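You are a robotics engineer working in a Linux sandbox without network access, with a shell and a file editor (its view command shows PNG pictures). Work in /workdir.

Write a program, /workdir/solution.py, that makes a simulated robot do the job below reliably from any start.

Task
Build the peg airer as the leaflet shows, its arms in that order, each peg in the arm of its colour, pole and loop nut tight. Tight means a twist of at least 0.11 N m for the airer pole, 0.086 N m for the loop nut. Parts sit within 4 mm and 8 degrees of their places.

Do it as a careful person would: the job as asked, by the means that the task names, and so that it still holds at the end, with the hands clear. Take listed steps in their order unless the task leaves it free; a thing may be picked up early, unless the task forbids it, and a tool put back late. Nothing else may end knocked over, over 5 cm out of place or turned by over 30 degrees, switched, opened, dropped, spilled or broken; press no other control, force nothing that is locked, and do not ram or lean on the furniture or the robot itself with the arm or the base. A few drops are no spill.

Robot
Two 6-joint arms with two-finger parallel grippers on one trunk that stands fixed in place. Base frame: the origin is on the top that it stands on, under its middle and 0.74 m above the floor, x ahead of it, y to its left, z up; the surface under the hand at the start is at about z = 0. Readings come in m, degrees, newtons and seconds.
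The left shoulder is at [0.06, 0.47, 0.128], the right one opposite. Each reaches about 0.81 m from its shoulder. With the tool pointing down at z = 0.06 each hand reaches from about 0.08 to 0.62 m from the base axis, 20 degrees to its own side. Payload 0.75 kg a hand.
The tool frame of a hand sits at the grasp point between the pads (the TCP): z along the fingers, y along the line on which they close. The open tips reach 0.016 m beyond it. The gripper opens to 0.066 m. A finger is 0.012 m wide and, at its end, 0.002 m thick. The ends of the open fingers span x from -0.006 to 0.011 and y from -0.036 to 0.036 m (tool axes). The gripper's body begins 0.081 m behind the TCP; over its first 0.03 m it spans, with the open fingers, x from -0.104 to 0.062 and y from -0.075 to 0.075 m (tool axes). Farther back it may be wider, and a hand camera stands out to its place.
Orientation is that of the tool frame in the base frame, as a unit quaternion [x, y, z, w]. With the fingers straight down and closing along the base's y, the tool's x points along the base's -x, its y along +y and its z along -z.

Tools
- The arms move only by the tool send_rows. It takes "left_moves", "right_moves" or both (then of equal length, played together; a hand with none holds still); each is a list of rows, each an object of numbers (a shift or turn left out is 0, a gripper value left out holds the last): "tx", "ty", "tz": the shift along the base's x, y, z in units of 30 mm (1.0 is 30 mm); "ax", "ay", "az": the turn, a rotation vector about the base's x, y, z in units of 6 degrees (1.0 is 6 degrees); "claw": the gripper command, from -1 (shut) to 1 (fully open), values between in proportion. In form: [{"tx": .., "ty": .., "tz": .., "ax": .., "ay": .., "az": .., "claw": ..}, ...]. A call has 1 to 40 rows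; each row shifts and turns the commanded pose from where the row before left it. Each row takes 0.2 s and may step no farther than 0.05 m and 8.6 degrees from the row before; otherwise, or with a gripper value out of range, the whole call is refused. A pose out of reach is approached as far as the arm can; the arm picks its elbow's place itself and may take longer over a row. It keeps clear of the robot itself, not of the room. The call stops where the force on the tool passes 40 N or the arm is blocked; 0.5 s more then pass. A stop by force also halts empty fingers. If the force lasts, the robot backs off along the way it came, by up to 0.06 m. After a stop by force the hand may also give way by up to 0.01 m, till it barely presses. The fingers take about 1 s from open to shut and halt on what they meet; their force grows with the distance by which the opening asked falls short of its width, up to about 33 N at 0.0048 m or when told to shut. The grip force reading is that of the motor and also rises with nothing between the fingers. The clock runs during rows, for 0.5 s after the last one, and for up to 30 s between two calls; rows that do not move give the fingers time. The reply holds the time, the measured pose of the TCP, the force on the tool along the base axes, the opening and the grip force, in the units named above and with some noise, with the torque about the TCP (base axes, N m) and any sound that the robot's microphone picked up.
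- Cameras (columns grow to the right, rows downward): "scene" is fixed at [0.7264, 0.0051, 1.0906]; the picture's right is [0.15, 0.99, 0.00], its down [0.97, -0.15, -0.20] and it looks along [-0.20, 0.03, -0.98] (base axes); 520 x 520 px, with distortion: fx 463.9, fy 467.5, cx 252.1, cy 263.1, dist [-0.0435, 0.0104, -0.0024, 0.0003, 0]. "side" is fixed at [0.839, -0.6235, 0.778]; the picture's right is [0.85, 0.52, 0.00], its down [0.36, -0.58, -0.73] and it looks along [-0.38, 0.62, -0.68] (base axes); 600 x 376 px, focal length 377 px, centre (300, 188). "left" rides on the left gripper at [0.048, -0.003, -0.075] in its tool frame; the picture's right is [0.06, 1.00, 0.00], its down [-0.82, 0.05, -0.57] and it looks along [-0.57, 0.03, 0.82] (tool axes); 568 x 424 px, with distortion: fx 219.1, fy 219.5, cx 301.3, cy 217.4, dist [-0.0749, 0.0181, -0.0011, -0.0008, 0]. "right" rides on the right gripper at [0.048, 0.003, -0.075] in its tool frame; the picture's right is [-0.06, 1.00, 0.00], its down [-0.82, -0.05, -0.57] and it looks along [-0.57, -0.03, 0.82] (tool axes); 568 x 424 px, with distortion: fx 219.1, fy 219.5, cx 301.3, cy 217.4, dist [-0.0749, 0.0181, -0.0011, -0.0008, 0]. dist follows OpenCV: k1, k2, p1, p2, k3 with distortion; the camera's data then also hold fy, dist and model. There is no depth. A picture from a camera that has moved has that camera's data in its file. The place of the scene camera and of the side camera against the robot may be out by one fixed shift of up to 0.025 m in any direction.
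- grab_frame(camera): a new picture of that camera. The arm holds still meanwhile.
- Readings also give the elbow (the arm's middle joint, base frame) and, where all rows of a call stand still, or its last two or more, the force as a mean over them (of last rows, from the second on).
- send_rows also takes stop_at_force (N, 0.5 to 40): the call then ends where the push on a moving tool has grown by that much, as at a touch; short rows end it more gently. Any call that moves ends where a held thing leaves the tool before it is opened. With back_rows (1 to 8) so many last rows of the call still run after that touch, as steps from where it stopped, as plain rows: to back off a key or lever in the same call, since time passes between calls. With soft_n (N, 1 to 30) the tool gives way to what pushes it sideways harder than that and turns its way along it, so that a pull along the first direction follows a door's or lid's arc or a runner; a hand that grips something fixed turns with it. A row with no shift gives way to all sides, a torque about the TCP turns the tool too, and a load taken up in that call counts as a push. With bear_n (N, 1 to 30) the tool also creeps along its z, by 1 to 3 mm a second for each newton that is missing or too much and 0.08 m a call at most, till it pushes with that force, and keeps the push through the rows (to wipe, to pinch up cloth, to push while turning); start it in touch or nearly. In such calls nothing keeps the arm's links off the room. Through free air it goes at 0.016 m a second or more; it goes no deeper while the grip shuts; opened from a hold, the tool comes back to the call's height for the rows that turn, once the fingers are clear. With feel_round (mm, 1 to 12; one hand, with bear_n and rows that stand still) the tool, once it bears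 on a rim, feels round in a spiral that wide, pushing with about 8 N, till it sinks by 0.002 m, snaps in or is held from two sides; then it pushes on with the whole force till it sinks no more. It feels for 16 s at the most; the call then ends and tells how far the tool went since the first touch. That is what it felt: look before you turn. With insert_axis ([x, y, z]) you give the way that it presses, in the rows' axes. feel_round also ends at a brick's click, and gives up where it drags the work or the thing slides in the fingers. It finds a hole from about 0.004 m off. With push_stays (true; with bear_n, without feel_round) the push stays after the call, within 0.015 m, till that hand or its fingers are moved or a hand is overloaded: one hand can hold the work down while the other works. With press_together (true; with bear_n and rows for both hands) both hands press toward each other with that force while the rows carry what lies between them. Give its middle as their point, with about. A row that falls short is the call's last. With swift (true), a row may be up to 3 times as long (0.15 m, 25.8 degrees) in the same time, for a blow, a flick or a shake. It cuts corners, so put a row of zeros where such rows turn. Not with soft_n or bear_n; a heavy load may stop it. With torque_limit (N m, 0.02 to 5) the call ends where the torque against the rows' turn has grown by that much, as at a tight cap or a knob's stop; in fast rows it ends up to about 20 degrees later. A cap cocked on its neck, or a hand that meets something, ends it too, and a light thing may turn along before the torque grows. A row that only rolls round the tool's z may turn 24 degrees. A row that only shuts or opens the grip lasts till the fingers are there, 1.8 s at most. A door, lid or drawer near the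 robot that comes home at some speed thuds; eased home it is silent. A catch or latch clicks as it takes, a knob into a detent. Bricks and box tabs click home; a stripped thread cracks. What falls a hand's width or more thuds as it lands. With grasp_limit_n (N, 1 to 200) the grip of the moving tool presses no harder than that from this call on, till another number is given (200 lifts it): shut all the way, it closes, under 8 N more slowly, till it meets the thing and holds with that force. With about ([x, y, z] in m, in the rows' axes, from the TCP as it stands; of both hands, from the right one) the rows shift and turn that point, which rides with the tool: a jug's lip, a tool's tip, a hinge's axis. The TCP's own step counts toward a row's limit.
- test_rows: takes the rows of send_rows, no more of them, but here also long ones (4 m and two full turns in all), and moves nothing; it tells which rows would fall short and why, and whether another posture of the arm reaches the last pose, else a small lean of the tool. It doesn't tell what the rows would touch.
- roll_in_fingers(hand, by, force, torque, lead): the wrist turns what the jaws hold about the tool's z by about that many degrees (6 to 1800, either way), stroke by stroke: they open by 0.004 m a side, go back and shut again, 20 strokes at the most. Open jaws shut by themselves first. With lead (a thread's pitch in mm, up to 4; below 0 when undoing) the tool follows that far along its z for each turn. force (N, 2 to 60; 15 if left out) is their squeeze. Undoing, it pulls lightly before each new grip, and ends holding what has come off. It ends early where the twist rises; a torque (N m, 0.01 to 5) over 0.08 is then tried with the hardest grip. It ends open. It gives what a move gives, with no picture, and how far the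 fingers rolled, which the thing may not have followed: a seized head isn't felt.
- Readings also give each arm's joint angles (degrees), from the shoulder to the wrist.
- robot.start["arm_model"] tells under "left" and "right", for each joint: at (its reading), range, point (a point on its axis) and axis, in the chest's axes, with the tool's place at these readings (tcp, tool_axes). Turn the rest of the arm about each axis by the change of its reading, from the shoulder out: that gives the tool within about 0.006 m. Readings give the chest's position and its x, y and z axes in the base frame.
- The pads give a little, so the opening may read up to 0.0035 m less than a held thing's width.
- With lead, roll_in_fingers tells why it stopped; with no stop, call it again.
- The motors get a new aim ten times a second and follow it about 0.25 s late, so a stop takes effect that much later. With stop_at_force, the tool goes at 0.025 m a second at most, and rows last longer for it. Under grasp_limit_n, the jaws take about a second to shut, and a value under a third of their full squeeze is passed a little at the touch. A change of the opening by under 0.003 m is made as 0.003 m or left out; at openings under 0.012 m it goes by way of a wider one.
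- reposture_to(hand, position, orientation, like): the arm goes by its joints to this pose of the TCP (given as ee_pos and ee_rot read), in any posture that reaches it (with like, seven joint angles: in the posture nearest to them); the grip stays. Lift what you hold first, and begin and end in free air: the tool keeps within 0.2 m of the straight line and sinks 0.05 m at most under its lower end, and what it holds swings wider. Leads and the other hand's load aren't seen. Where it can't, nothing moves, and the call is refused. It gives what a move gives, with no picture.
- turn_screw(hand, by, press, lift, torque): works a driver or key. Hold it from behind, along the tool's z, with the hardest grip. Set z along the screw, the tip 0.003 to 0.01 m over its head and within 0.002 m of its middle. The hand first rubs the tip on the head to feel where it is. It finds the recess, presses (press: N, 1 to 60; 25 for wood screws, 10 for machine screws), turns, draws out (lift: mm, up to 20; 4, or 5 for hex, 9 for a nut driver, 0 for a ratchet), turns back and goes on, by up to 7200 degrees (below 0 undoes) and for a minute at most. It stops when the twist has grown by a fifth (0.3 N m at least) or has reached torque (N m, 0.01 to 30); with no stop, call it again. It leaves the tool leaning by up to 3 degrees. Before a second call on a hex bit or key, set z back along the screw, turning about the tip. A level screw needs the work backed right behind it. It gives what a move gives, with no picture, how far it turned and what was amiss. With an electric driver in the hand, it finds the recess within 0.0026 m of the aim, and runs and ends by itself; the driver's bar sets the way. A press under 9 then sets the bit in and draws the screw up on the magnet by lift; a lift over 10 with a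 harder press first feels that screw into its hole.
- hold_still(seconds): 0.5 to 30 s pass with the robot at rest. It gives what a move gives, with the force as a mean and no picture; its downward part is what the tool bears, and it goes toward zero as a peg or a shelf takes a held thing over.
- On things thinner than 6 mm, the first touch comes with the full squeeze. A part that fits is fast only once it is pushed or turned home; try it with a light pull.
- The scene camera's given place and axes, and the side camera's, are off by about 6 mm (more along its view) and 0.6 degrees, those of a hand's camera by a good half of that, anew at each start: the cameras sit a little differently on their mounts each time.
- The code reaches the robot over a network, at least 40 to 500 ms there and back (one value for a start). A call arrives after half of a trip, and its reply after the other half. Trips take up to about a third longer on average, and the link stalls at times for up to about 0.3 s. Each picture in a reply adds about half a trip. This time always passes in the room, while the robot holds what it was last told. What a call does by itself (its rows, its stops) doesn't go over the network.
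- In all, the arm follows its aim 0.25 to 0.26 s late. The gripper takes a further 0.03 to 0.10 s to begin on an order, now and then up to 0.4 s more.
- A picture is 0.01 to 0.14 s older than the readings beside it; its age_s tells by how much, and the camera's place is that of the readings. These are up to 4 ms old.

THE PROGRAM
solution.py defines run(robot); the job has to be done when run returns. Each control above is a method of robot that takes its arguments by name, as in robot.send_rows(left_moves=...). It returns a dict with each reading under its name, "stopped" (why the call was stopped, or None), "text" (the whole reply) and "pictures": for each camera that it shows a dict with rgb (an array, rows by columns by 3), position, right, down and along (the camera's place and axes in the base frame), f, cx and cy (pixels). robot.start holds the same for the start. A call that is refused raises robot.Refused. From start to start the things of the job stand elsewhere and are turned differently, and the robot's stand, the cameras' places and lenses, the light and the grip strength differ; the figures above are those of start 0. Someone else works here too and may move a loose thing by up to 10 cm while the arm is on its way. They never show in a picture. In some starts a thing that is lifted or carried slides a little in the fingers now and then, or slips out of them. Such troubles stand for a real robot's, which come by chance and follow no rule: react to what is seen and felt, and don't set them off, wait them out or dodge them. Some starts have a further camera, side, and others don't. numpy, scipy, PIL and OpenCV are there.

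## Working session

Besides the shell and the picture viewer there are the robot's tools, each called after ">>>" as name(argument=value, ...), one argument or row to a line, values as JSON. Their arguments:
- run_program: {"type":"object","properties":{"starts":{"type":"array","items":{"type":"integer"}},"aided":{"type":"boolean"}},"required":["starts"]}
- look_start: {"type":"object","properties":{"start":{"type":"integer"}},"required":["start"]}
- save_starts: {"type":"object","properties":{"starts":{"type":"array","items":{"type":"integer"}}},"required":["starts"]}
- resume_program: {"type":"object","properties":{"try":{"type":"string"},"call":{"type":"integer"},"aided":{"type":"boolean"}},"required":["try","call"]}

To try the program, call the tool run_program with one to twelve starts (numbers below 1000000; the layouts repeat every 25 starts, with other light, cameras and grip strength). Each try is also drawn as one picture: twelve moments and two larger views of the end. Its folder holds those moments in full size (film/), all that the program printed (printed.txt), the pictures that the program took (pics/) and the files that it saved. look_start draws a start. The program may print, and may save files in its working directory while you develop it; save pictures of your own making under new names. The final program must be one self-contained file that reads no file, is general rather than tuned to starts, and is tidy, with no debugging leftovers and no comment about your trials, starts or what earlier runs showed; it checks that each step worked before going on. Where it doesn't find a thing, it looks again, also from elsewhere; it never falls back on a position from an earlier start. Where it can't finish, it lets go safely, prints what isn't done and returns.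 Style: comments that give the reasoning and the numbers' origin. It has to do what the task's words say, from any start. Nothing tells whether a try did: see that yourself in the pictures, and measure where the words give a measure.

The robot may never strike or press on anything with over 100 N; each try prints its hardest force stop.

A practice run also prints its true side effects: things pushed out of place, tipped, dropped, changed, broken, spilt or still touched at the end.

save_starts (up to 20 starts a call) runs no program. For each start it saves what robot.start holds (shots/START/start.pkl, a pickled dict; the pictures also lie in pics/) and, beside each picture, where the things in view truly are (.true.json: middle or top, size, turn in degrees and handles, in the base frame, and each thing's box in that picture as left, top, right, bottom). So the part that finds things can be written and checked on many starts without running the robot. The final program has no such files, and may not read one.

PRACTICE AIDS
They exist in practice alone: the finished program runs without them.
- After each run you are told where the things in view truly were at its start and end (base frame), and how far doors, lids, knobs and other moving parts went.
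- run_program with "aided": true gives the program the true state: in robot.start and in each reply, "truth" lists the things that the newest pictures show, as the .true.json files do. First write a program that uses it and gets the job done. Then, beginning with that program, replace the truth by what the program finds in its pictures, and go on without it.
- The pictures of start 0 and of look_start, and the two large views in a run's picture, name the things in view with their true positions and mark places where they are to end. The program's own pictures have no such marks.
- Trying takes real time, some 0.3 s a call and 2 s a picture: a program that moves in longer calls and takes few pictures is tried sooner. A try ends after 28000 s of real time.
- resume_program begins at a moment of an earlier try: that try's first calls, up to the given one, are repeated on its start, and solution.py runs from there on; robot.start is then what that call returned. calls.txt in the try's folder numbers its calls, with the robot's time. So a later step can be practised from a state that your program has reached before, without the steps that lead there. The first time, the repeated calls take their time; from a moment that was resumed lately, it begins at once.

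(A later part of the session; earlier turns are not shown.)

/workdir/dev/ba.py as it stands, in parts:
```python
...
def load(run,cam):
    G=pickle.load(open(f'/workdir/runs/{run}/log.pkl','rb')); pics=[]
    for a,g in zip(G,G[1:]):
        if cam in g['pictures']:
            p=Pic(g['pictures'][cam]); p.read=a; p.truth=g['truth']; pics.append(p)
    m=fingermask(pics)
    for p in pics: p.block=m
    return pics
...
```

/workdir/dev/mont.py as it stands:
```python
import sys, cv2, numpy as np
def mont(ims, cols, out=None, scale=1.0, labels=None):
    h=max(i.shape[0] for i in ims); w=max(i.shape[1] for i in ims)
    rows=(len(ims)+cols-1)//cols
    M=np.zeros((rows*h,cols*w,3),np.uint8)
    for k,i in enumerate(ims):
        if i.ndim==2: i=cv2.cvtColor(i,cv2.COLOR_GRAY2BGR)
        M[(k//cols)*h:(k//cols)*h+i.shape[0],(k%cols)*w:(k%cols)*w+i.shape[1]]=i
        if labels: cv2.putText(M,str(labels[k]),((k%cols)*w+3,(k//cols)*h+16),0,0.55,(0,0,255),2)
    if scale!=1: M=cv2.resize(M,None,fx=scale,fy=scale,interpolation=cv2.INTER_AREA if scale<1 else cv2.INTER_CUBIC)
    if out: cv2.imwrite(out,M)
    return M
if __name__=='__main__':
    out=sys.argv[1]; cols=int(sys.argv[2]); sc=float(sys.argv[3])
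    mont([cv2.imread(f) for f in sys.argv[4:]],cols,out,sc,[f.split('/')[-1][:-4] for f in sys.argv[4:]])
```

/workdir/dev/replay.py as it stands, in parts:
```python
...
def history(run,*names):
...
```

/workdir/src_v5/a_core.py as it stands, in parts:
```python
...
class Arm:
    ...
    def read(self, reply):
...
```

```bash
cd /workdir && sed -n 226,253p runs/040_start160/log.txt | cut -c1-300; cat dev/pics.py; python3 dev/pics.py 040_start160 - 1 3 86 87 88 89 90 91
```

```text
836 c513 p84 via white nut [600. 378.4 18. ] -0.17 15.91 120 0.03 0 False
873 c515 p85 refit white nut 0.85  79 [ 0.02 -0.19 0.01 -0.59 -0. -0.38] | err [0.3, -0.6, 1.2] tilt 107/106
879 c520 p85 settle 3 [0.3 0.6 1.2]
880 c521 p85 grip white nut 24.3
890 c525 p86 refit white nut 0.71 [14, 11, 1, -11, 6, 4] 23 [-0.63 -0.05 -0.13 0.23 0.28 0.04] | err [0.1, -0.3, -0.1] tilt 101/100
894 c529 p86 seat 3 [-980.8, -981.0] [0.1, -0.2, -981.0, 0.0] floor -982.36
899 c533 p86 direct white nut 11.7 -48 (0.008, False) 0 False
912 c537 p87 refit white nut 0.73  55 [-0.9 1.5 -0.1 -1.9 -0.7 -1.6] | err [-0.3, -0.8, 1.5] tilt 102/106
915 c539 p87 settle 0 [0.69 0.37 0.39]
917 c540 p87 grip white nut 23.6
929 c545 p88 refit white nut 0.55 [7, 0, -14, -1, 15, -4] 58 [-0.1 0.1 -0.3 0. -5.2 0.1] | err [-0.4, -1.6, -2.1] tilt 5/5
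929 c545 p88 refit slate disc 0.76  16 [ 0.67 0.38 0. -0. -0. 0. ] | err [-0.1, 0.4, -1.0] tilt 0/0
931 c547 p89 refit white nut 0.61 [8, -14, -1, 1, 21, -3] 42 [-0.1 0.1 -0.7 0. -5.5 0. ] | err [-0.2, -1.3, -1.1] tilt 0/0
931 c547 p89 refit slate disc 0.62  27 [ 0.74 0.34 0. -0. -0. 0. ] | err [-0.1, 0.4, -1.0] tilt 0/0
931 c547 p89 settle 0 [-0.2 -0.3 -1.1]
938 c555 p89 seat 8 [1.3, -2.9, -3.0, -7.7] [-0.2, -0.2, -7.7, 0.0] floor -6.0
939 c557 p90 refit white nut 0.34 [7, -12, -10, -6, 6, -3] 45 [2.9 0.2 2.6 0. 1.7 0.1] | err [-0.7, -3.2, -1.3] tilt 7/0
939 c557 p90 height [-1.6 -5.4 4.9] True
945 c561 p90 SOUND thud
945 c562 p91 votes 0 37.51 37.51
945 c562 p91 refit airer 0.6 [173, 116] 431 [ 0.3 0.5 0. 0. 0. -0.27] | err [-0.2, -0.5, 2.0] tilt 0/2
945 c562 p91 refit red arm 0.84  40 [-0.7 -0.2 -1.6 0.8 1.2 0.1] | err [-0.3, -1.9, -1.3] tilt 1/2
945 c562 p91 refit yellow arm 0.95  86 [-1. -1.4 -2. 0. -0.3 0.3] | err [-1.1, -1.6, 0.3] tilt 0/3
945 c562 p91 refit green arm 0.94  75 [ 0.1 -1.3 -2. -0.5 -0.1 -0.3] | err [-0.2, -1.0, -0.6] tilt 1/3
945 c562 p91 refit blue arm 0.9  63 [ 0.9 -0.4 -1.9 0.2 -0.9 -0.1] | err [-0.5, -0.5, -1.0] tilt 1/2
945 c562 p91 refit pink arm 0.93  89 [-0.3 0.8 -2.2 0.6 0.1 0.3] | err [-0.2, 0.1, -0.9] tilt 1/2
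945 c562 p91 refit white nut 0.05 [-7, -15, -15, -15, -15, -14] 39 [ 0.17 0. -0.16 -0.02 0.17 -0.05] | err [77.5, 55.5, 180.0] tilt 0/105
945 c562 p91 SEARCH white nut
import sys,glob,pickle; sys.path.insert(0,'/workdir/dev')
from mont import *
def pictures(run):
    "JPEG buffers; index 0,1 = start left,right; picture k at k+1"
    I=[]
    for i in range(len(glob.glob(f'/workdir/runs/{run}/img*.pkl'))): I+=pickle.load(open(f'/workdir/runs/{run}/img{i}.pkl','rb'))
    return I
if __name__=='__main__':
    # run crop(x0,y0,x1,y1 or -) scale cols pics...
    run,crop,sc,cols,*ks=sys.argv[1:]; F=pictures(run)
    c=[0,0,999,999] if crop=='-' else list(map(int,crop.split(',')))
    mont([cv2.resize(cv2.imdecode(F[int(k)+1],1)[c[1]:c[3],c[0]:c[2]],None,fx=float(sc),fy=float(sc),interpolation=cv2.INTER_CUBIC if float(sc)>1 else cv2.INTER_AREA) for k in ks],int(cols),'/workdir/v/a.png',1,ks)
```

```bash
cd /workdir && cat src/d_shapes.py src/e_find.py
```

```text
# ---------------------------------------------------------------- shapes

def joined(pieces):
    """Pieces of outline as four arrays: points, tangents and the normals of the two faces that meet there."""
    return [np.concatenate(column) for column in zip(*[np.broadcast_arrays(*piece) for piece in pieces])]


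def spaced(length, pitch=5 * MM):
    """Fractions along an edge, as a column, that keep off its corners."""
    n = int(np.clip(length / pitch, 3, 24))
    return np.arange(1, n + 1)[:, None] / (n + 1)


def circle(n):
    a = (np.arange(n) + 0.5) * 2 * np.pi / n
    return np.c_[np.cos(a), np.sin(a), np.zeros(n)]


class Round:
    """An upright cylinder, tube or cone; sizes in mm."""

    def __init__(self, radius, low, high, top=None, bore=0, x=0):
        self.radius, self.low, self.high, self.bore, self.middle = radius * MM, low * MM, high * MM, bore * MM, X * x * MM
        self.slope = 0 if top is None else (top - radius) / (high - low)

    def radius_at(self, z):
        return self.radius + self.slope * (z - self.low)

    def distance(self, P):
        out, z = norm(P[..., :2] - self.middle[:2]), P[..., 2]
        d = np.maximum((out - self.radius_at(z)) / np.hypot(1, self.slope), np.maximum(self.low - z, z - self.high))
        return np.maximum(d, self.bore - out) if self.bore else d

    def edges(self, eye):
        U = circle(int(20 + 800 * self.radius))
        pieces = []
        for z, face in ((self.low, -Z), (self.high, Z)):
            pieces.append((self.middle + U * self.radius_at(z) + Z * z, np.cross(Z, U), unit(U - self.slope * Z), face))
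            if self.bore:
                pieces.append((self.middle + U * self.bore + Z * z, np.cross(Z, U), -U, face))
        z = self.low + (self.high - self.low) * spaced(self.high - self.low)
        graze = np.arccos(np.clip(self.radius_at(eye[2]) / norm((eye - self.middle)[:2]), -1, 1)) / DEG
        for side in (1, -1):
            u = rz(bearing(eye - self.middle) + side * graze) @ X
            P = self.middle + u * self.radius_at(z) + Z * z
            normal, bend = unit(u - self.slope * Z), 0.02 * unit(eye - P)
            pieces.append((P, unit(Z + self.slope * u), normal + bend, normal - bend))
        return joined(pieces)


class Metal(Round):
    """A round of bare metal, which has no colour to go by."""


class Clip(Round):
    """A peg's clip, taken as round; being flat, it looks up to 2 mm a side wider or narrower as it is turned."""


class Block:
    def __init__(self, low, high, axes=np.eye(3)):
        self.middle, self.half, self.axes = np.add(high, low) * MM / 2, np.subtract(high, low) * MM / 2, axes

    def distance(self, P):
        return (abs(P @ self.axes - self.middle) - self.half).max(-1)

    def edges(self, eye):
        pieces = [(self.middle + self.half * (a * (2 * spaced(2 * a @ self.half) - 1) + i * b + j * c), a, i * b, j * c)
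                  for a, b, c in ((X, Y, Z), (Y, Z, X), (Z, X, Y)) for i in (1, -1) for j in (1, -1)]
        return [column @ self.axes.T for column in joined(pieces)]


class Pocket(Block):
    def edges(self, eye):
        P, along, a, b = super().edges(eye)
        mouth = (a + b)[:, 2] > 0
        inward = Z - (a + b)[mouth]
        return P[mouth] - Z * MM, along[mouth], Z + 0.01 * inward, 0.01 * inward - Z


class Loop:
    def __init__(self, radius, wire, height):
        self.radius, self.wire, self.height = radius * MM, wire * MM, height * MM

    def distance(self, P):
        return np.hypot(np.hypot(P[..., 0], P[..., 2] - self.height) - self.radius, P[..., 1]) - self.wire

    def edges(self, eye):
        U = circle(32)[:, [0, 2, 1]]
        core, along = U * self.radius + Z * self.height, np.cross(Y, U)
        sight = unit(eye - core)
        return joined([(core + self.wire * n, along, n + 0.1 * sight, n - 0.1 * sight)
                       for n in (unit(np.cross(along, sight)), unit(np.cross(sight, along)))])


def rim(x, y):
    return [Block((-a, b - 4, 0), (a, b, 7), rz(turn)) for a, b, turn in ((x, y, 0), (y, x, 90), (x, y, 180), (y, x, 270))]


SHAPES = {
    'foot': ([Round(68, 0, 10.7)], [Round(68, 10.7, 21, top=16), Round(4, 21, 32)]),
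    'pole': ([Round(11, 0, 90.5), Metal(6, 90, 139), Metal(3.8, 139, 151.5)], []),
    'hub': ([Round(36, 0, 24)] + [Pocket((15.35, -5, -1), (29.3, 5, 25), rz(72 * k)) for k in range(5)],
            [Round(11.3, 24, 37)]),
    'arm': ([Block((-6.5, -5.75, 18), (115, 5.75, 32)), Block((-6.5, -4.5, 0), (6.5, 4.5, 18)),
             Round(14.6, 18, 32, bore=10.2, x=127.5)], []),
    'disc': ([Round(26.3, 0, 12)], []),
    'nut': ([Round(13, 0, 14), Loop(14.6, 3.6, 31)], []),
    'peg': ([Round(13, 64.3, 74), Round(13, 74, 76, top=11), Round(9, 50.5, 64.3), Clip(6.5, 14, 50.5, top=7),
             Clip(4.5, 0, 14, top=6.5)], []),
    'parts tray': ([Block((-135, -120, 0), (135, 120, 4)), Block((-120, -110, 68), (-85, 110, 74))] + rim(135, 120),
                   [Block((-120, y, 0), (-85, y + 6, 70)) for y in (-110, 104)]),
    'arm tray': ([Block((-135, -120, 0), (135, 120, 4))] + rim(135, 120),
                 [Block((-122, y, 0), (100, y + 8, 24)) for y in (-44, 36)]),
    'canopy': ([Round(165, 134, 160), Round(157, 83, 134, bore=143), Round(68, 0, 20), Round(20, 20, 210)], []),
    'berth': ([Round(25, 0, 88)], []),
    'leaflet': ([Block((-210, 0, -8), (210, 303, 0))], []),
}


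class Body:
    def __init__(self, kind, colour, T=None):
        self.kind, self.colour, self.T, self.strayed, self.glimpses = kind, colour, T, False, []
        self.drawn, unseen = SHAPES[kind]
        self.solids = [solid for solid in self.drawn + unseen if not isinstance(solid, Pocket)]
        self.points = np.concatenate([solid.edges(X + Z)[0][::2] for solid in self.solids])

    def __str__(self):
        return f'{self.colour} {self.kind}'

    def distance(self, P):
        P = apply(inv(self.T), P)
        return np.min([solid.distance(P) for solid in self.solids], 0)

    def outline(self, view, others=()):
        """The points of the outline that the view can show, and the way out of the body at each."""
        eye, R = view.T[:3, 3], self.T[:3, :3]
        edges = [solid.edges(apply(inv(self.T), eye)) for solid in self.drawn]
        sort = np.repeat([type(solid) for solid in self.drawn], [len(edge[0]) for edge in edges])
        P, along, a, b = [column @ R.T for column in joined(edges)]
        P += self.T[:3, 3]
        sight = unit(eye - P)
        out = unit(np.cross(along, sight))
        out *= np.sign(np.sum(out * (a + b), 1))[:, None]
        keep = (np.sum(a * sight, 1) * np.sum(b * sight, 1) < 0) & view.shows(view.project(P))
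        keep &= (sort != Metal) | (norm(eye - P) < 0.09) | (R[2, 2] < 0.5)
        P, along, out, sight, sort = [column[keep] for column in (P, along, out, sight, sort)]
        mouth = sort == Pocket
        beside = (P + 0.3 * MM * np.where(mouth[:, None], R[:, 2], out))[:, None]
        ray = sight[:, None] * (np.r_[0:4, 4:40:3, 40:160:6] * MM)[:, None]
        keep = (self.distance(beside + ray).min(1) > 0) & (mouth | (self.distance(beside - ray).min(1) > 0))
        near = [other for other in others if other is not self and norm(other.T[:3, 3] - self.T[:3, 3]) < 0.25]
        for other in near:
            keep &= other.distance(beside + ray[:, 4:]).min(1) > 0
        alike = np.array([other.colour == self.colour for other in near])
        if alike.any():
            shaded = np.array([np.sum(np.cumsum(other.distance(beside - 1.4 * ray) < 0, 1) > 0, 1) for other in near])
            keep &= mouth | (shaded.max(0) == 0) | ~alike[shaded.argmax(0)]
        return P[keep], along[keep], out[keep], sort[keep]


def edge_search(view, uv, normal, colour, metal, reach):
    steps = np.arange(-reach - 2, reach + 2.1, 0.5)
    line = uv[:, None] + normal[:, None] * steps[:, None]
    profile = np.mean([view.colours(line + k * normal[:, None, ::-1] * [-1, 1]) for k in (-1, 0, 1)], 0)
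    change = norm(profile[:, 2:] - profile[:, :-2])[:, 2:-2]
    like = likeness(colour, profile, graded=True)
    before, here, after, steps = change[:, :-2], change[:, 1:-1], change[:, 2:], steps[4:-4]
    fading = np.where(metal[:, None], 0.5, np.clip(like[:, :-8] - like[:, 8:], 0, 1))
    worth = (here >= before) * (here > after) * here / (here + 10) * fading
    pick = np.arange(len(uv)), (worth * np.exp(-0.5 * (steps / reach) ** 2)).argmax(1)
    bulge = np.maximum(2 * here - before - after, 1e-6)
    return steps[pick[1]] + 0.25 * np.clip((after - before) / bulge, -1, 1)[pick], worth[pick]


def fit(bodies, views, spread, others=(), pivot=None, reaches=(8, 5, 3, 2)):
    starts = [body.T for body in bodies]
    pivot = frame(starts[0][:3, 3]) if pivot is None else pivot
    spread = np.array(spread) * np.repeat([MM, DEG], 3)
    x, wider = np.zeros(6), collections.Counter()
    for reach in reaches:
        rows, misses, worths = [np.zeros((0, 6))], [[]], [[]]
        for body, view in itertools.product(bodies, views):
            P, along, out, sort = body.outline(view, others)
            if len(P) < 5:
                continue
            uv = view.project(P)
            slope = (view.project(P[:, None] + np.eye(3) * 1e-4) - uv[:, None]) / 1e-4
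            normal = unit(np.einsum('ni,nij->nj', along, slope))[:, ::-1] * [-1, 1]
            pull = np.einsum('nij,nj->ni', slope, normal)
            side = np.sign(np.sum(pull * out, 1))[:, None]
            clip, before = sort == Clip, wider[body, view]
            miss, worth = edge_search(view, uv + normal * side * clip[:, None] * before, normal * side, body.colour, sort == Metal, reach)
            most = 2 * MM * norm(pull).mean()
            wider[body, view] = np.clip(before + (clip * worth) @ miss / (clip @ worth + 0.2), -most, most)
            miss -= clip * (wider[body, view] - before)
            rows.append(side * np.c_[pull @ pivot[:3, :3], np.cross(P - pivot[:3, 3], pull) @ pivot[:3, :3]] * spread)
            misses.append(miss)
            worths.append(worth)
        J, miss, worth = np.concatenate(rows), np.concatenate(misses), np.concatenate(worths)
        step = np.zeros(6)
        for _ in range(5):
            weight = worth / (1 + ((miss - J @ step) / (reach / 4)) ** 2)
            step = np.linalg.solve(J.T @ (J * weight[:, None]) + 2 * np.eye(6), J.T @ (weight * miss) - 2 * x)
        x += step
        for body, start in zip(bodies, starts):
            body.T = pivot @ twist(x * spread) @ inv(pivot) @ start
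    ST['n'] = len(miss)
    return np.sum((abs(miss - J @ step) < 1.2) & (worth > 0.08)) / (len(miss) + 5), len(miss) + 5


# ---------------------------------------------------------------- finding things

CELL = 3 * MM
# How each thing can rest: its pose, the turns about the vertical worth trying, and how far it may tilt (degrees).
RESTS = {
    'foot': [(frame(), [0], 0)],
    'pole': [(frame(Z * 4 * MM), [0], 0.3), (frame(Z * 13 * MM, ry(90)), range(0, 360, 8), 3)],
    'hub': [(frame(Z * 4 * MM), range(0, 72, 9), 0.3)],
    'disc': [(frame(Z * 4 * MM), [0], 0.3)],
    'nut': [(frame(Z * 4 * MM), range(0, 180, 20), 0.3), (frame(Z * 16 * MM, rx(100)), range(0, 360, 15), 8)],
    'arm': [(frame(Z * 6 * MM), range(0, 360, 6), 0.5), (frame(Z * MM, ry(7.5)), range(0, 360, 6), 4),
            (frame(Z * 9 * MM, ry(-4) @ rx(90)), range(0, 360, 6), 4), (frame(Z * 9 * MM, ry(-4) @ rx(-90)), range(0, 360, 6), 4),
            (frame(Z * 34 * MM, rx(180)), range(0, 360, 6), 4)],
    'peg': [(frame(Z * 2 * MM), [0], 0.5), (frame(Z * 8 * MM, ry(85)), range(0, 360, 15), 8), (frame(Z * 78 * MM, rx(180)), [0], 0.5)],
    'parts tray': [(frame(), range(-90, 90, 5), 0), (frame(), range(90, 270, 5), 0)],
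    'arm tray': [(frame(), range(-90, 90, 5), 0)],
}


def layers(body, views, others, ground):
    """A function of height: how much of the body's colour the views agree on, over each ground cell."""
    images = []
    for view in views:
        clear = np.float32(view.clear)
        for other in others:
            if other is not body and (other.colour == body.colour or other.kind == 'leaflet'):
                C = apply(inv(view.T) @ other.T, other.points)
                C = C[C[:, 2] > 0.03]
                if len(C) > 2:
                    hull = cv2.convexHull(np.int32(view.pixels(C)))
                    cv2.polylines(cv2.fillConvexPoly(clear, hull, 0), [hull], True, 0, 5)
        images.append(np.dstack([likeness(body.colour, view.smooth * view.gain) * clear, clear]))

    @functools.cache
    def layer(height):
        total = np.full(ground.shape[:2] + (2,), [0, 0.15])
        for view, image in zip(views, images):
            C = apply(inv(view.T), ground + Z * height)
            total += sample(image, view.pixels(C)) * ((C[..., 2] > 0.03) / (1 + (norm(C) / 0.4) ** 6))[..., None]
        return np.float32(total[..., 0] / total[..., 1])
    return layer


def slices(body, pose):
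    """Level slices through a resting body as matched filters: positive in it, negative in a band round it."""
    extent = apply(pose, np.concatenate([solid.edges(X + Z)[0] for solid in body.drawn]))
    n = int(norm(extent[:, :2]).max() / CELL) + 5
    heights = np.arange(2 * MM, extent[:, 2].max(), 7 * MM)
    z, x, y = np.meshgrid(heights, *[np.arange(-n, n + 1) * CELL] * 2, indexing='ij')
    P = apply(inv(pose), np.stack([x, y, z], -1))
    inside = np.zeros(z.shape, np.float32)
    for solid in body.drawn:
        inside[solid.distance(P) < 0] = not isinstance(solid, Pocket)
    grown = lambda cells: np.array([cv2.dilate(level, cv2.getStructuringElement(cv2.MORPH_ELLIPSE, (7, 7))) for level in cells])
    band = grown(inside) * (1 - np.maximum.accumulate(inside))
    inside *= grown(band)
    return [(h, level) for h, level in zip(heights, inside / inside.sum() - 0.8 * band / band.sum()) if level.any()], n


def find(body, views, others, low, high):
    """Looks for the body between two corners of the table and gives it the best pose; returns its support."""
    x, y = np.meshgrid(np.arange(low[0], high[0], CELL), np.arange(low[1], high[1], CELL), indexing='ij')
    ground = np.dstack([x, y, 0 * x])
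    layer = layers(body, views, others, ground)
    top, found = 0.08, [(0, 0, body.T)]
    for fallen, (pose, turns, tilt) in enumerate(RESTS[body.kind]):
        filters, n = slices(body, pose)
        scores = np.array([sum(cv2.filter2D(layer(h), -1, cv2.warpAffine(level, cv2.getRotationMatrix2D((n, n), turn, 1), level.shape),
                                            borderType=cv2.BORDER_REPLICATE) for h, level in filters) for turn in turns])
        top = max(top, scores.max())
        for _ in range(3):
            k, i, j = np.unravel_index(scores.argmax(), scores.shape)
            score, body.T = scores[k, i, j], frame(ground[i, j], rz(turns[k])) @ pose
            if score < 0.6 * top:
                break
            scores[:, norm(ground - ground[i, j]) < 0.02] = -1
            near = sorted((view for view in views if len(body.outline(view, others)[0]) > 12),
                          key=lambda view: norm(view.T[:3, 3] - body.T[:3, 3]))[:7]
            support, _ = fit([body], near, (8, 8, 3 if tilt else 0, tilt, tilt, 8), others)
            if tilt > 1:
                support, _ = fit([body], near, (8,) * 6, others, frame(apply(body.T, body.points.mean(0))))
            sunk = apply(body.T, body.points)[:, 2].min() < -5 * MM
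            if not sunk and support > (0.6 if body.colour == 'white' else 0.35 if score > 0.4 else 0.5):
                found.append((support + 0.6 * score - 0.1 * bool(fallen), support, body.T))
            DBG.append((round(float(score), 2), round(float(support), 2)))
        _, support, body.T = max(found, key=lambda f: f[0])
        if support > 0.78 and not fallen:
            break
    return support > 0


def read_leaflet(points, views):
    """The leaflet as a body, and the arms' colours in its figure from above, anticlockwise."""
    normal, offset = main_plane(points[(abs(points - [0.2, 0, 0.16]) < [0.2, 0.35, 0.13]).all(1)], 60)
    across = unit(np.cross(Z, normal))
    sheet = frame(X * offset / normal[0], np.c_[across, np.cross(normal, across), normal])
    x, y = np.meshgrid(np.arange(-350, 351), np.arange(110))
    pages, sharpness = [], []
    for view in views:
        C = apply(inv(view.T) @ sheet, np.dstack([x, y, 0 * x]) * MM)
        uv = view.pixels(C)
        seen = view.shows(uv) & (C[..., 2] > 0)
        page = np.float32(np.log(view.colours(uv) + 5))
        pages.append(page - cv2.blur(cv2.dilate(cv2.blur(page, (5, 5)), np.ones((41, 41))), (21, 21)))
        sharpness.append(seen * (view.T[:3, 3] @ normal - offset) / norm(C) ** 2)
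    page = np.median(np.take_along_axis(np.array(pages), np.argsort(sharpness, 0)[-3:, ..., None], 0), 0)
    x, y = np.meshgrid(*[np.arange(-39, 40)] * 2)
    out, turn = np.hypot(x, y), np.arctan2(y, x) / DEG + 90
    spokes = (abs(wrap(turn, 72)) * DEG * out < 3) & (abs(out - 29) < 9)
    match = cv2.matchTemplate(np.float32(-page.mean(2)), np.float32(spokes * 0.6 + (out < 16)), cv2.TM_CCOEFF_NORMED)
    _, score, _, (i, j) = cv2.minMaxLoc(match)
    inks = [page[j:j + 79, i:i + 79][spokes & (abs(wrap(turn - 72 * k)) < 36)].mean(0) for k in range(5)]
    hues = np.array([bearing([r - g, g - b]) for r, g, b in inks])
    order = min(itertools.permutations(COLOURS), key=lambda order: norm(wrap(hues - [HUES[c][0] for c in order])))
    note('leaflet', score, j, hues, order)
    if score < 0.6:
        return None, None
    return Body('leaflet', 'paper', sheet @ frame(X * (i + 39 - 350 - 133) * MM)), order
```

View /workdir/v/a.png

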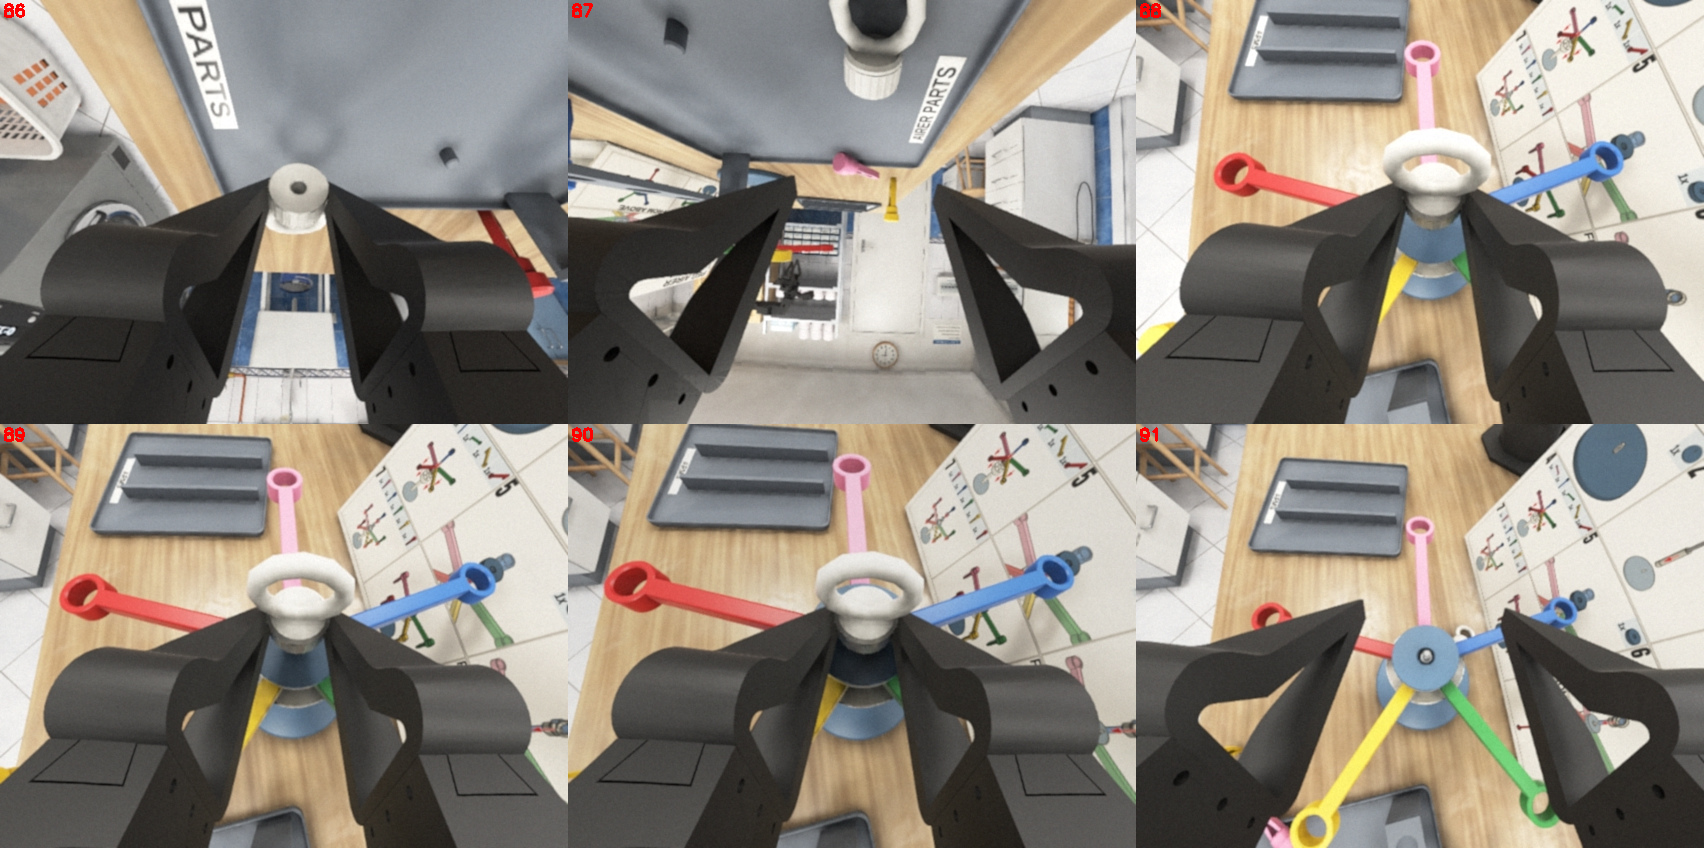

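```bash
cd /workdir && python3 - <<'E'
import pickle,numpy as np
for run,a,b in (('040_start160',555,562),('040_start164',77,88)):
    f,R=pickle.load(open(f'runs/{run}/rec.pkl','rb'))
    for i in range(a,b):
        n,k,r=R[i]; print(i+1,n,round(r['clock'],1),r.get('left_ee_pos'),r.get('left_gripper_width'),r.get('left_ft_force'),r.get('stopped'))
E
sed -n 14,50p runs/040_start164/log.txt | cut -c1-200; cat dev/replay.py
```

```text
556 send_rows 939.0 [0.3957, 0.0648, 0.1834] 0.0236 [-0.3, 0.8, 5.5] None
162 c71 p26 direct white pole 1.1 0 (0.008, False) 0 False
169 c73 p27 refit white pole 0.92  58 [-0.12 0.16 0. 0.01 -0.03 -0. ] | err [-0.2, -0.1, 0.9] tilt 0/0
175 c77 p27 settle 2 [ 0.7 0.13 -0.21]
176 c78 p27 grip white pole 20.9
180 c80 p27 STOP stopped in row 8 (left hand): the held thing left the tool; the commanded pose is now the measured one 
182 c82 p27 TROUBLE the left arm was stopped
182 c82 p27 mount white pole
186 c84 p28 refit white pole 0.24 [2, -4, -4, -5, -7, -12] 53 [-0.83 0.24 -0.57 0.54 -0.42 0. ] | err [-20.0, -31.1, 52.1] tilt 0/36
186 c84 p28 refit white pole 0.57 [2, -11, 19, -7, -7, -12, 2, -4, -17] 53 [ 0.5 0.1 0.6 0.1 -35.4 0. ] | err [-19.4, -30.0, 51.6] tilt 36/36
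186 c84 p28 TROUBLE the white pole has swung in the fingers
189 c86 p28 mount white pole
192 c88 p29 refit white pole 0.52 [18, 18, 15, 14, 3, -6] 51 [-2.2 -0.6 0.5 0.5 -3. 0.4] | err [-3.3, 1.9, 56.6] tilt 4/5
192 c88 p29 refit slate foot 0.67  34 [ 0.03 -0.04 -0. 0. -0. 0. ] | err [0.9, 0.9, -0.0] tilt 0/0
195 c90 p30 refit white pole 0.4 [11, 2, 8, -5, -2, -6] 53 [-0.8 0.2 0. 0.2 -1.7 0.2] | err [-2.5, 1.8, 34.4] tilt 3/5
195 c90 p30 refit slate foot 0.73  70 [ 0.06 0.05 -0.01 0. -0. -0. ] | err [1.0, 1.0, -0.0] tilt 0/0
203 c97 p30 settle 6 [-0.2 -1.1 3.3]
214 c108 p30 STOP stopped in row 2 (left hand): the force on the tool passed its limit at 40 N (the readings are from after the stop); the commanded pose is now the measured one 
216 c110 p30 TROUBLE the left arm was stopped
232 c114 p31 refit white pole 0.79 [31, 24, -2, 31, -6, -10] 57 [-10.3 -0.2 12.8 -0.1 -0.5 -0. ] | err [1.2, -1.4, 5.4] tilt 3/1
236 c116 p31 seat 1 [-885.2] [1.2, 0.1, -885.2, 0.0] floor -900.53
241 c120 p31 mount white pole
241 c120 p31 direct white pole 1.14 0 (0.008, False) 0 False
250 c123 p32 refit white pole 0.43  58 [ 4.2 -0.8 0. 0.1 -0.1 0.6] | err [-63.9, 30.2, 80.3] tilt 2/90
250 c123 p32 direct white pole 1.14 0 (0.008, False) 0 False
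254 c125 p33 refit white pole 0.51  116 [ 1. -0.5 0.1 0.2 -0.1 1.2] | err [-62.9, 29.7, 80.4] tilt 2/90
262 c131 p33 settle 4 [-0.18 0.29 0.79]
264 c132 p33 grip white pole 0.0
264 c132 p33 TROUBLE the fingers missed the white pole
268 c135 p33 mount white pole
268 c135 p33 direct white pole 1.16 0 (0.008, False) 0 False
276 c138 p34 refit white pole 0.3  58 [ 2.4 -1.4 0. 0. 0. 0.1] | err [-62.9, 29.7, 80.4] tilt 2/90
276 c138 p34 SEARCH white pole | err [0.2, 0.4, -1.2] tilt 91/90
320 c149 p38 refit grey parts tray 0.77  427 [-1.5 0. 1. 0.2 -0.1 0. ] | err [-0.0, -0.3, 1.0] tilt 0/0
320 c149 p38 refit white hub 0.98  425 [-0.55 0.19 -0.07 0.02 0.03 0.14] | err [0.5, -0.0, -0.4] tilt 0/0
320 c149 p38 refit white nut 0.9  164 [-0.76 0.84 -0.06 0.01 -0.04 -0.02] | err [0.3, -0.2, 0.7] tilt 0/0
320 c149 p38 refit slate disc 0.81  151 [-0.35 0.17 0.06 -0.01 0. -0. ] | err [1.1, 0.0, 0.3] tilt 0/0
320 c149 p38 refit red peg 0.91  285 [-0.12 0.28 -0.1 0.01 -0.02 -0. ] | err [-0.3, -0.1, 0.3] tilt 0/0
exec(open('/workdir/dev/off.py').read())
from pics import pictures
def trace(run):
    "per call: dict(n,name,q,aim,T(nominal),rows,reply)"
    f,R=pickle.load(open(f'runs/{run}/rec.pkl','rb'))[:2]
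    A={n:Arm(None,n,f) for n in ('left','right')}; C={n:a.nominal(a.q) for n,a in A.items()}; out=[None]
    for n,k,r in R:
        name=k.get('hand') or k.get('camera') or ('left' if 'left_moves' in k else 'right'); a=A[name]; rows=k.get(name+'_moves',[])
        if n=='reposture_to': C[name]=frame(k['position'],Rotation.from_quat(k['orientation']).as_matrix())
        for w in rows:
            g=lambda *s:np.array([w.get(x,0) for x in s]); C[name]=frame(C[name][:3,3]+g('tx','ty','tz')*.03,Rotation.from_rotvec(g('ax','ay','az')*6*DEG).as_matrix()@C[name][:3,:3])
        if n!='grab_frame': a.read(r)
        out.append(dict(n=n,name=name,q=a.q,aim=a.joints(C[name],.6058),T=a.nominal(a.q),rows=rows,r=r,w=a.width))
    return out
def show(O,i,j):
    for k in range(i,j+1):
        o=O[k]
        if o['n']=='grab_frame': print(k,'pic'); continue
        print(k,f"{o['r']['clock']:.1f}",len(o['rows']),((o['T']-O[j]['T'])[:3,3]/MM).round(1),'dq',(o['q']-O[j]['q']).round(2)[:5],'aim-q',None if o['aim'] is None else (o['aim']-o['q']).round(2)[:5],round(o['w']/MM,1))
    print('q',O[j]['q'].round())
def views_of(run):
    "all views of a recorded run (index = picture number), with truth in the robot's calibrated frame"
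    f,R=pickle.load(open(f'runs/{run}/rec.pkl','rb'))[:2]; F=pictures(run); rd=lambda b:cv2.imdecode(b,1)[:,:,::-1]
    A={n:Arm(None,n,f) for n in ('left','right')}
    for i,n in enumerate(A): View(A[n],dict(f['pictures'][n],rgb=rd(F[i])))
    V=[None]
    for c,(n,k,r) in enumerate(R):
        name=k.get('hand') or k.get('camera') or ('left' if 'left_moves' in k else 'right')
        if n=='grab_frame':
            v=View(A[name],dict(r['pictures'][name],rgb=rd(F[len(V)+1]))); v.truth={t['name']:t for t in r.get('truth',())}; v.call=c+1; v.k=len(V); V.append(v)
        else: A[name].read(r)
    for a,c in zip(A.values(),pickle.load(open(f'runs/{run}/snap.pkl','rb'))[-1]['cal']): a.cal=c
    for v in V[1:]: v.place()
    return V
MID={'parts tray':(0,0,.037),'arm tray':(0,0,.012),'arm':(.068,0,.016),'peg':(0,0,.038),'foot':(0,0,.016),'hub':(0,0,.0185),'disc':(0,0,.006),'nut':(0,0,.025),'pole':(0,0,.076)}
def true_body(t,G):
    k=t['name'].split()[-1]; c={'foot':'slate','disc':'slate','hub':'white','nut':'white','pole':'white'}.get(k,t['name'].split()[0])
    if k in MID: return Body(k,c,G@frame(t['centre'],rz(t['yaw']-18*(k=='hub')))@frame(-np.array(MID[k])))
def truth_frame(run,V):
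    cf=f'cache/{run}.G'
    if not os.path.exists(cf):
        T={}; [T.update(v.truth) for v in V[1:25]]; P=[];Q=[]
        for n in ('airer foot','airer hub','red airer arm','blue airer arm','loop nut'):
            b=true_body(T[n],np.eye(4)); c=b.T[:2,3]; find(b,V[1:25],[],c-.04,c+.04); P.append(T[n]['centre']); Q.append(apply(b.T,MID[b.kind]))
        pickle.dump(rigid(np.array(P),np.array(Q)),open(cf,'wb'))
    return pickle.load(open(cf,'rb'))
def full_runs(): return sorted(d[5:-8] for d in glob.glob('runs/0[3-9]*/rec.pkl'))
def matches(v,b,others=(),k=3,size=400,centre=None):
    im=cv2.resize(v.rgb[:,:,::-1],None,fx=k,fy=k,interpolation=cv2.INTER_CUBIC)
    P,along,out,*rest=b.outline(v,others); uv=v.project(P); t=unit(v.project(P+along*1e-4)-uv); n=t[:,::-1]*[-1,1]; n*=np.sign(np.sum(n*(v.project(P+out*1e-4)-uv),1))[:,None]
    miss,worth=edge_search(v,uv,n,b.colour,rest[0]==Metal,2)
    for p,m,w in zip(uv,miss,worth): cv2.circle(im,tuple(np.round(((p+.5)*k-.5)*16).astype(int).tolist()),22,(0,0,0) if w<=.08 else (0,255,0) if abs(m)<1.2 else (255,0,255),-1,cv2.LINE_AA,4)
    return cv2.getRectSubPix(im,(size,size),tuple((((uv.min(0)+uv.max(0))/2+.5)*k).tolist()))
def history(run,*names):
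    f,R=pickle.load(open(f'runs/{run}/rec.pkl','rb'))[:2]; p=0; last={}
    for c,(n,k,r) in enumerate(R):
        if n!='grab_frame': continue
        p+=1
        for t in r.get('truth',()):
            if any(x in t['name'] for x in names):
                s=np.r_[t['centre'],t['tilt']/2000]; o=last.get(t['name'])
                if o is None or abs(s-o[0]).max()>.0025: print('p',None if o is None else o[1],p,'c',c+1,t['name'],t['centre'],t['yaw'],t['tilt'])
                last[t['name']]=s,p
_RUNS={}
def job_at(run,k):
    "the Job as it was when picture k was taken, and that view"
    if run not in _RUNS: _RUNS.clear(); _RUNS[run]=views_of(run),pickle.load(open(f'runs/{run}/snap.pkl','rb')),pickle.load(open(f'runs/{run}/rec.pkl','rb'))[0]
    V,S,f=_RUNS[run]; s=S[k-1]; v=V[k]
    class R: start=f
    J=Job(R); B={str(b):b for b in [J.foot,J.disc,J.hub,J.pole,J.nut,*J.trays,*J.bars,*J.pegs,Body('leaflet','paper')]}
    J.places.update({p:frame(R=rz(72*i))@frame([o,0,h]) for P,o,h in ((J.bars,POCKET,.116),(J.pegs,POCKET+RING,.0835)) for i,p in enumerate(P)})
    for kind,c,T in s['things']: b=B[f'{c} {kind}']; b.T=T; J.scene.things.append(b)
    J.built=[B[n] for n in s['built']]; J.loose={B[n] for n in s['loose']}; J.leaflet=B['paper leaflet']
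    if 'places' in s: J.places={B[n]:T for n,T in s['places'].items()}
    J.arms=[J.left,J.right]=sorted({w.arm for w in V[1:25]},key=lambda a:a.name); a=v.arm; a.q=v.q; a.width=v.width; a.load=B.get(s['load']); a.gripped=a.held=s['gripped']
    if a.load: a.grip=GRIPS[a.load.kind][0]
    J.look=lambda arm:v; J.B=B; J.by=s['by']; J.G=s['G']; J.V=V
    return J,v
def truth_of(v,b): return next((t for n,t in v.truth.items() if n.endswith(b.kind) and (b.colour not in COLOURS or b.colour in n)),None)
def err(J,v,b):
    t=truth_of(v,b)
    return t and (((apply(J.G@b.T,MID[b.kind])-t['centre'])/MM).round(1).tolist(),round(np.arccos(min(b.T[2,2],1))/DEG),t['tilt'])
def snaps(run): return pickle.load(open(f'runs/{run}/snap.pkl','rb'))
spy=lambda *a:0
def both(v,B,others,c,k=2.5,size=330):
    im=cv2.resize(v.rgb[:,:,::-1],None,fx=k,fy=k,interpolation=cv2.INTER_CUBIC)
    for b,col in zip(B,((0,0,0),(255,255,255))):
        for p in v.project(b.outline(v,others)[0]): cv2.circle(im,tuple(np.round(((p+.5)*k-.5)*16).astype(int).tolist()),22,col,-1,cv2.LINE_AA,4)
    return cv2.getRectSubPix(im,(size,size),tuple(((v.project(c)+.5)*k).tolist()))Traceback (most recent call last):
  File "<stdin>", line 5, in <module>
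KeyError: 'clock'
```

```bash
cd /workdir && python3 - <<'E'
import pickle,numpy as np
for run,a,b in (('040_start160',555,562),('040_start164',76,88)):
    f,R=pickle.load(open(f'runs/{run}/rec.pkl','rb'))
    for i in range(a,b):
        n,k,r=R[i]; print(i+1,n,r.get('clock'),r.get('left_ee_pos'),r.get('left_gripper_width'),r.get('left_ft_force'),r.get('stopped'))
E
python3 - <<'E'
exec(open('/workdir/dev/replay.py').read())
history('040_start164','pole','pink clothes','pink peg','pink')
E
python3 dev/pics.py 040_start164 - .7 4 27 28 29 30 31 32 33 34
```

```text
556 send_rows 939.0 [0.3957, 0.0648, 0.1834] 0.0236 [-0.3, 0.8, 5.5] None
557 grab_frame None None None None None
558 send_rows 940.4 [0.3955, 0.0655, 0.1824] 0.0334 [4.2, -2.4, 3.0] None
559 send_rows 941.4 [0.395, 0.0664, 0.188] 0.0334 [7.1, -5.3, -3.0] None
560 send_rows 943.6 [0.3923, 0.0685, 0.2526] 0.0346 [-0.9, -0.1, -5.5] None
561 send_rows 944.8 [0.3928, 0.0688, 0.2533] 0.0657 [-1.4, 0.8, -6.2] None
562 grab_frame None None None None None
77 send_rows 175.0 [0.4987, 0.4404, 0.0926] 0.0376 [4.0, 0.2, 4.3] None
78 send_rows 176.1 [0.4985, 0.4403, 0.0917] 0.0209 [4.4, 0.9, 7.2] None
79 send_rows 177.2 [0.498, 0.4406, 0.0934] 0.0209 [3.1, 0.8, -6.6] None
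80 send_rows 179.8 [0.4965, 0.4404, 0.176] 0.011 [-6.4, 0.1, -3.5] stopped in row 8 (left hand): the held thing left the tool; the commanded pose is now the measured one
81 reposture_to 180.7 [0.4967, 0.4404, 0.176] 0.011 [8.6, 0.7, 2.8] None
82 reposture_to 181.6 [0.4968, 0.4404, 0.176] 0.011 [8.3, 0.9, 3.7] None
83 send_rows 186.1 [0.4109, 0.0659, 0.1376] 0.011 [-7.2, 9.6, -2.2] None
84 grab_frame None None None None None
85 send_rows 187.8 [0.4104, 0.0653, 0.1434] 0.011 [9.4, -9.7, -2.8] None
86 send_rows 189.1 [0.4091, 0.0664, 0.1487] 0.011 [-14.9, 16.1, -7.7] None
87 send_rows 192.4 [0.4228, 0.0679, 0.1755] 0.011 [-0.1, -0.4, 18.5] None
88 grab_frame None None None None None
p None 1 c 6 pink airer arm [0.484, -0.271, 0.022] 90.0 0
p None 1 c 6 pink swivel peg [0.478, 0.222, 0.038] -7.0 0
p None 1 c 6 airer pole [0.495, 0.44, 0.08] 90.0 0
p 27 28 c 84 pink swivel peg [0.461, 0.205, 0.01] -43.0 83
p 27 28 c 84 airer pole [0.431, 0.094, 0.07] 121.0 36
p 28 29 c 88 airer pole [0.419, 0.056, 0.096] 127.0 5
p 29 30 c 90 airer pole [0.419, 0.059, 0.096] 128.0 5
p 30 31 c 114 airer pole [0.5, 0.438, 0.092] 5.0 1
p 31 32 c 123 airer pole [0.574, 0.406, 0.015] -117.0 90
```

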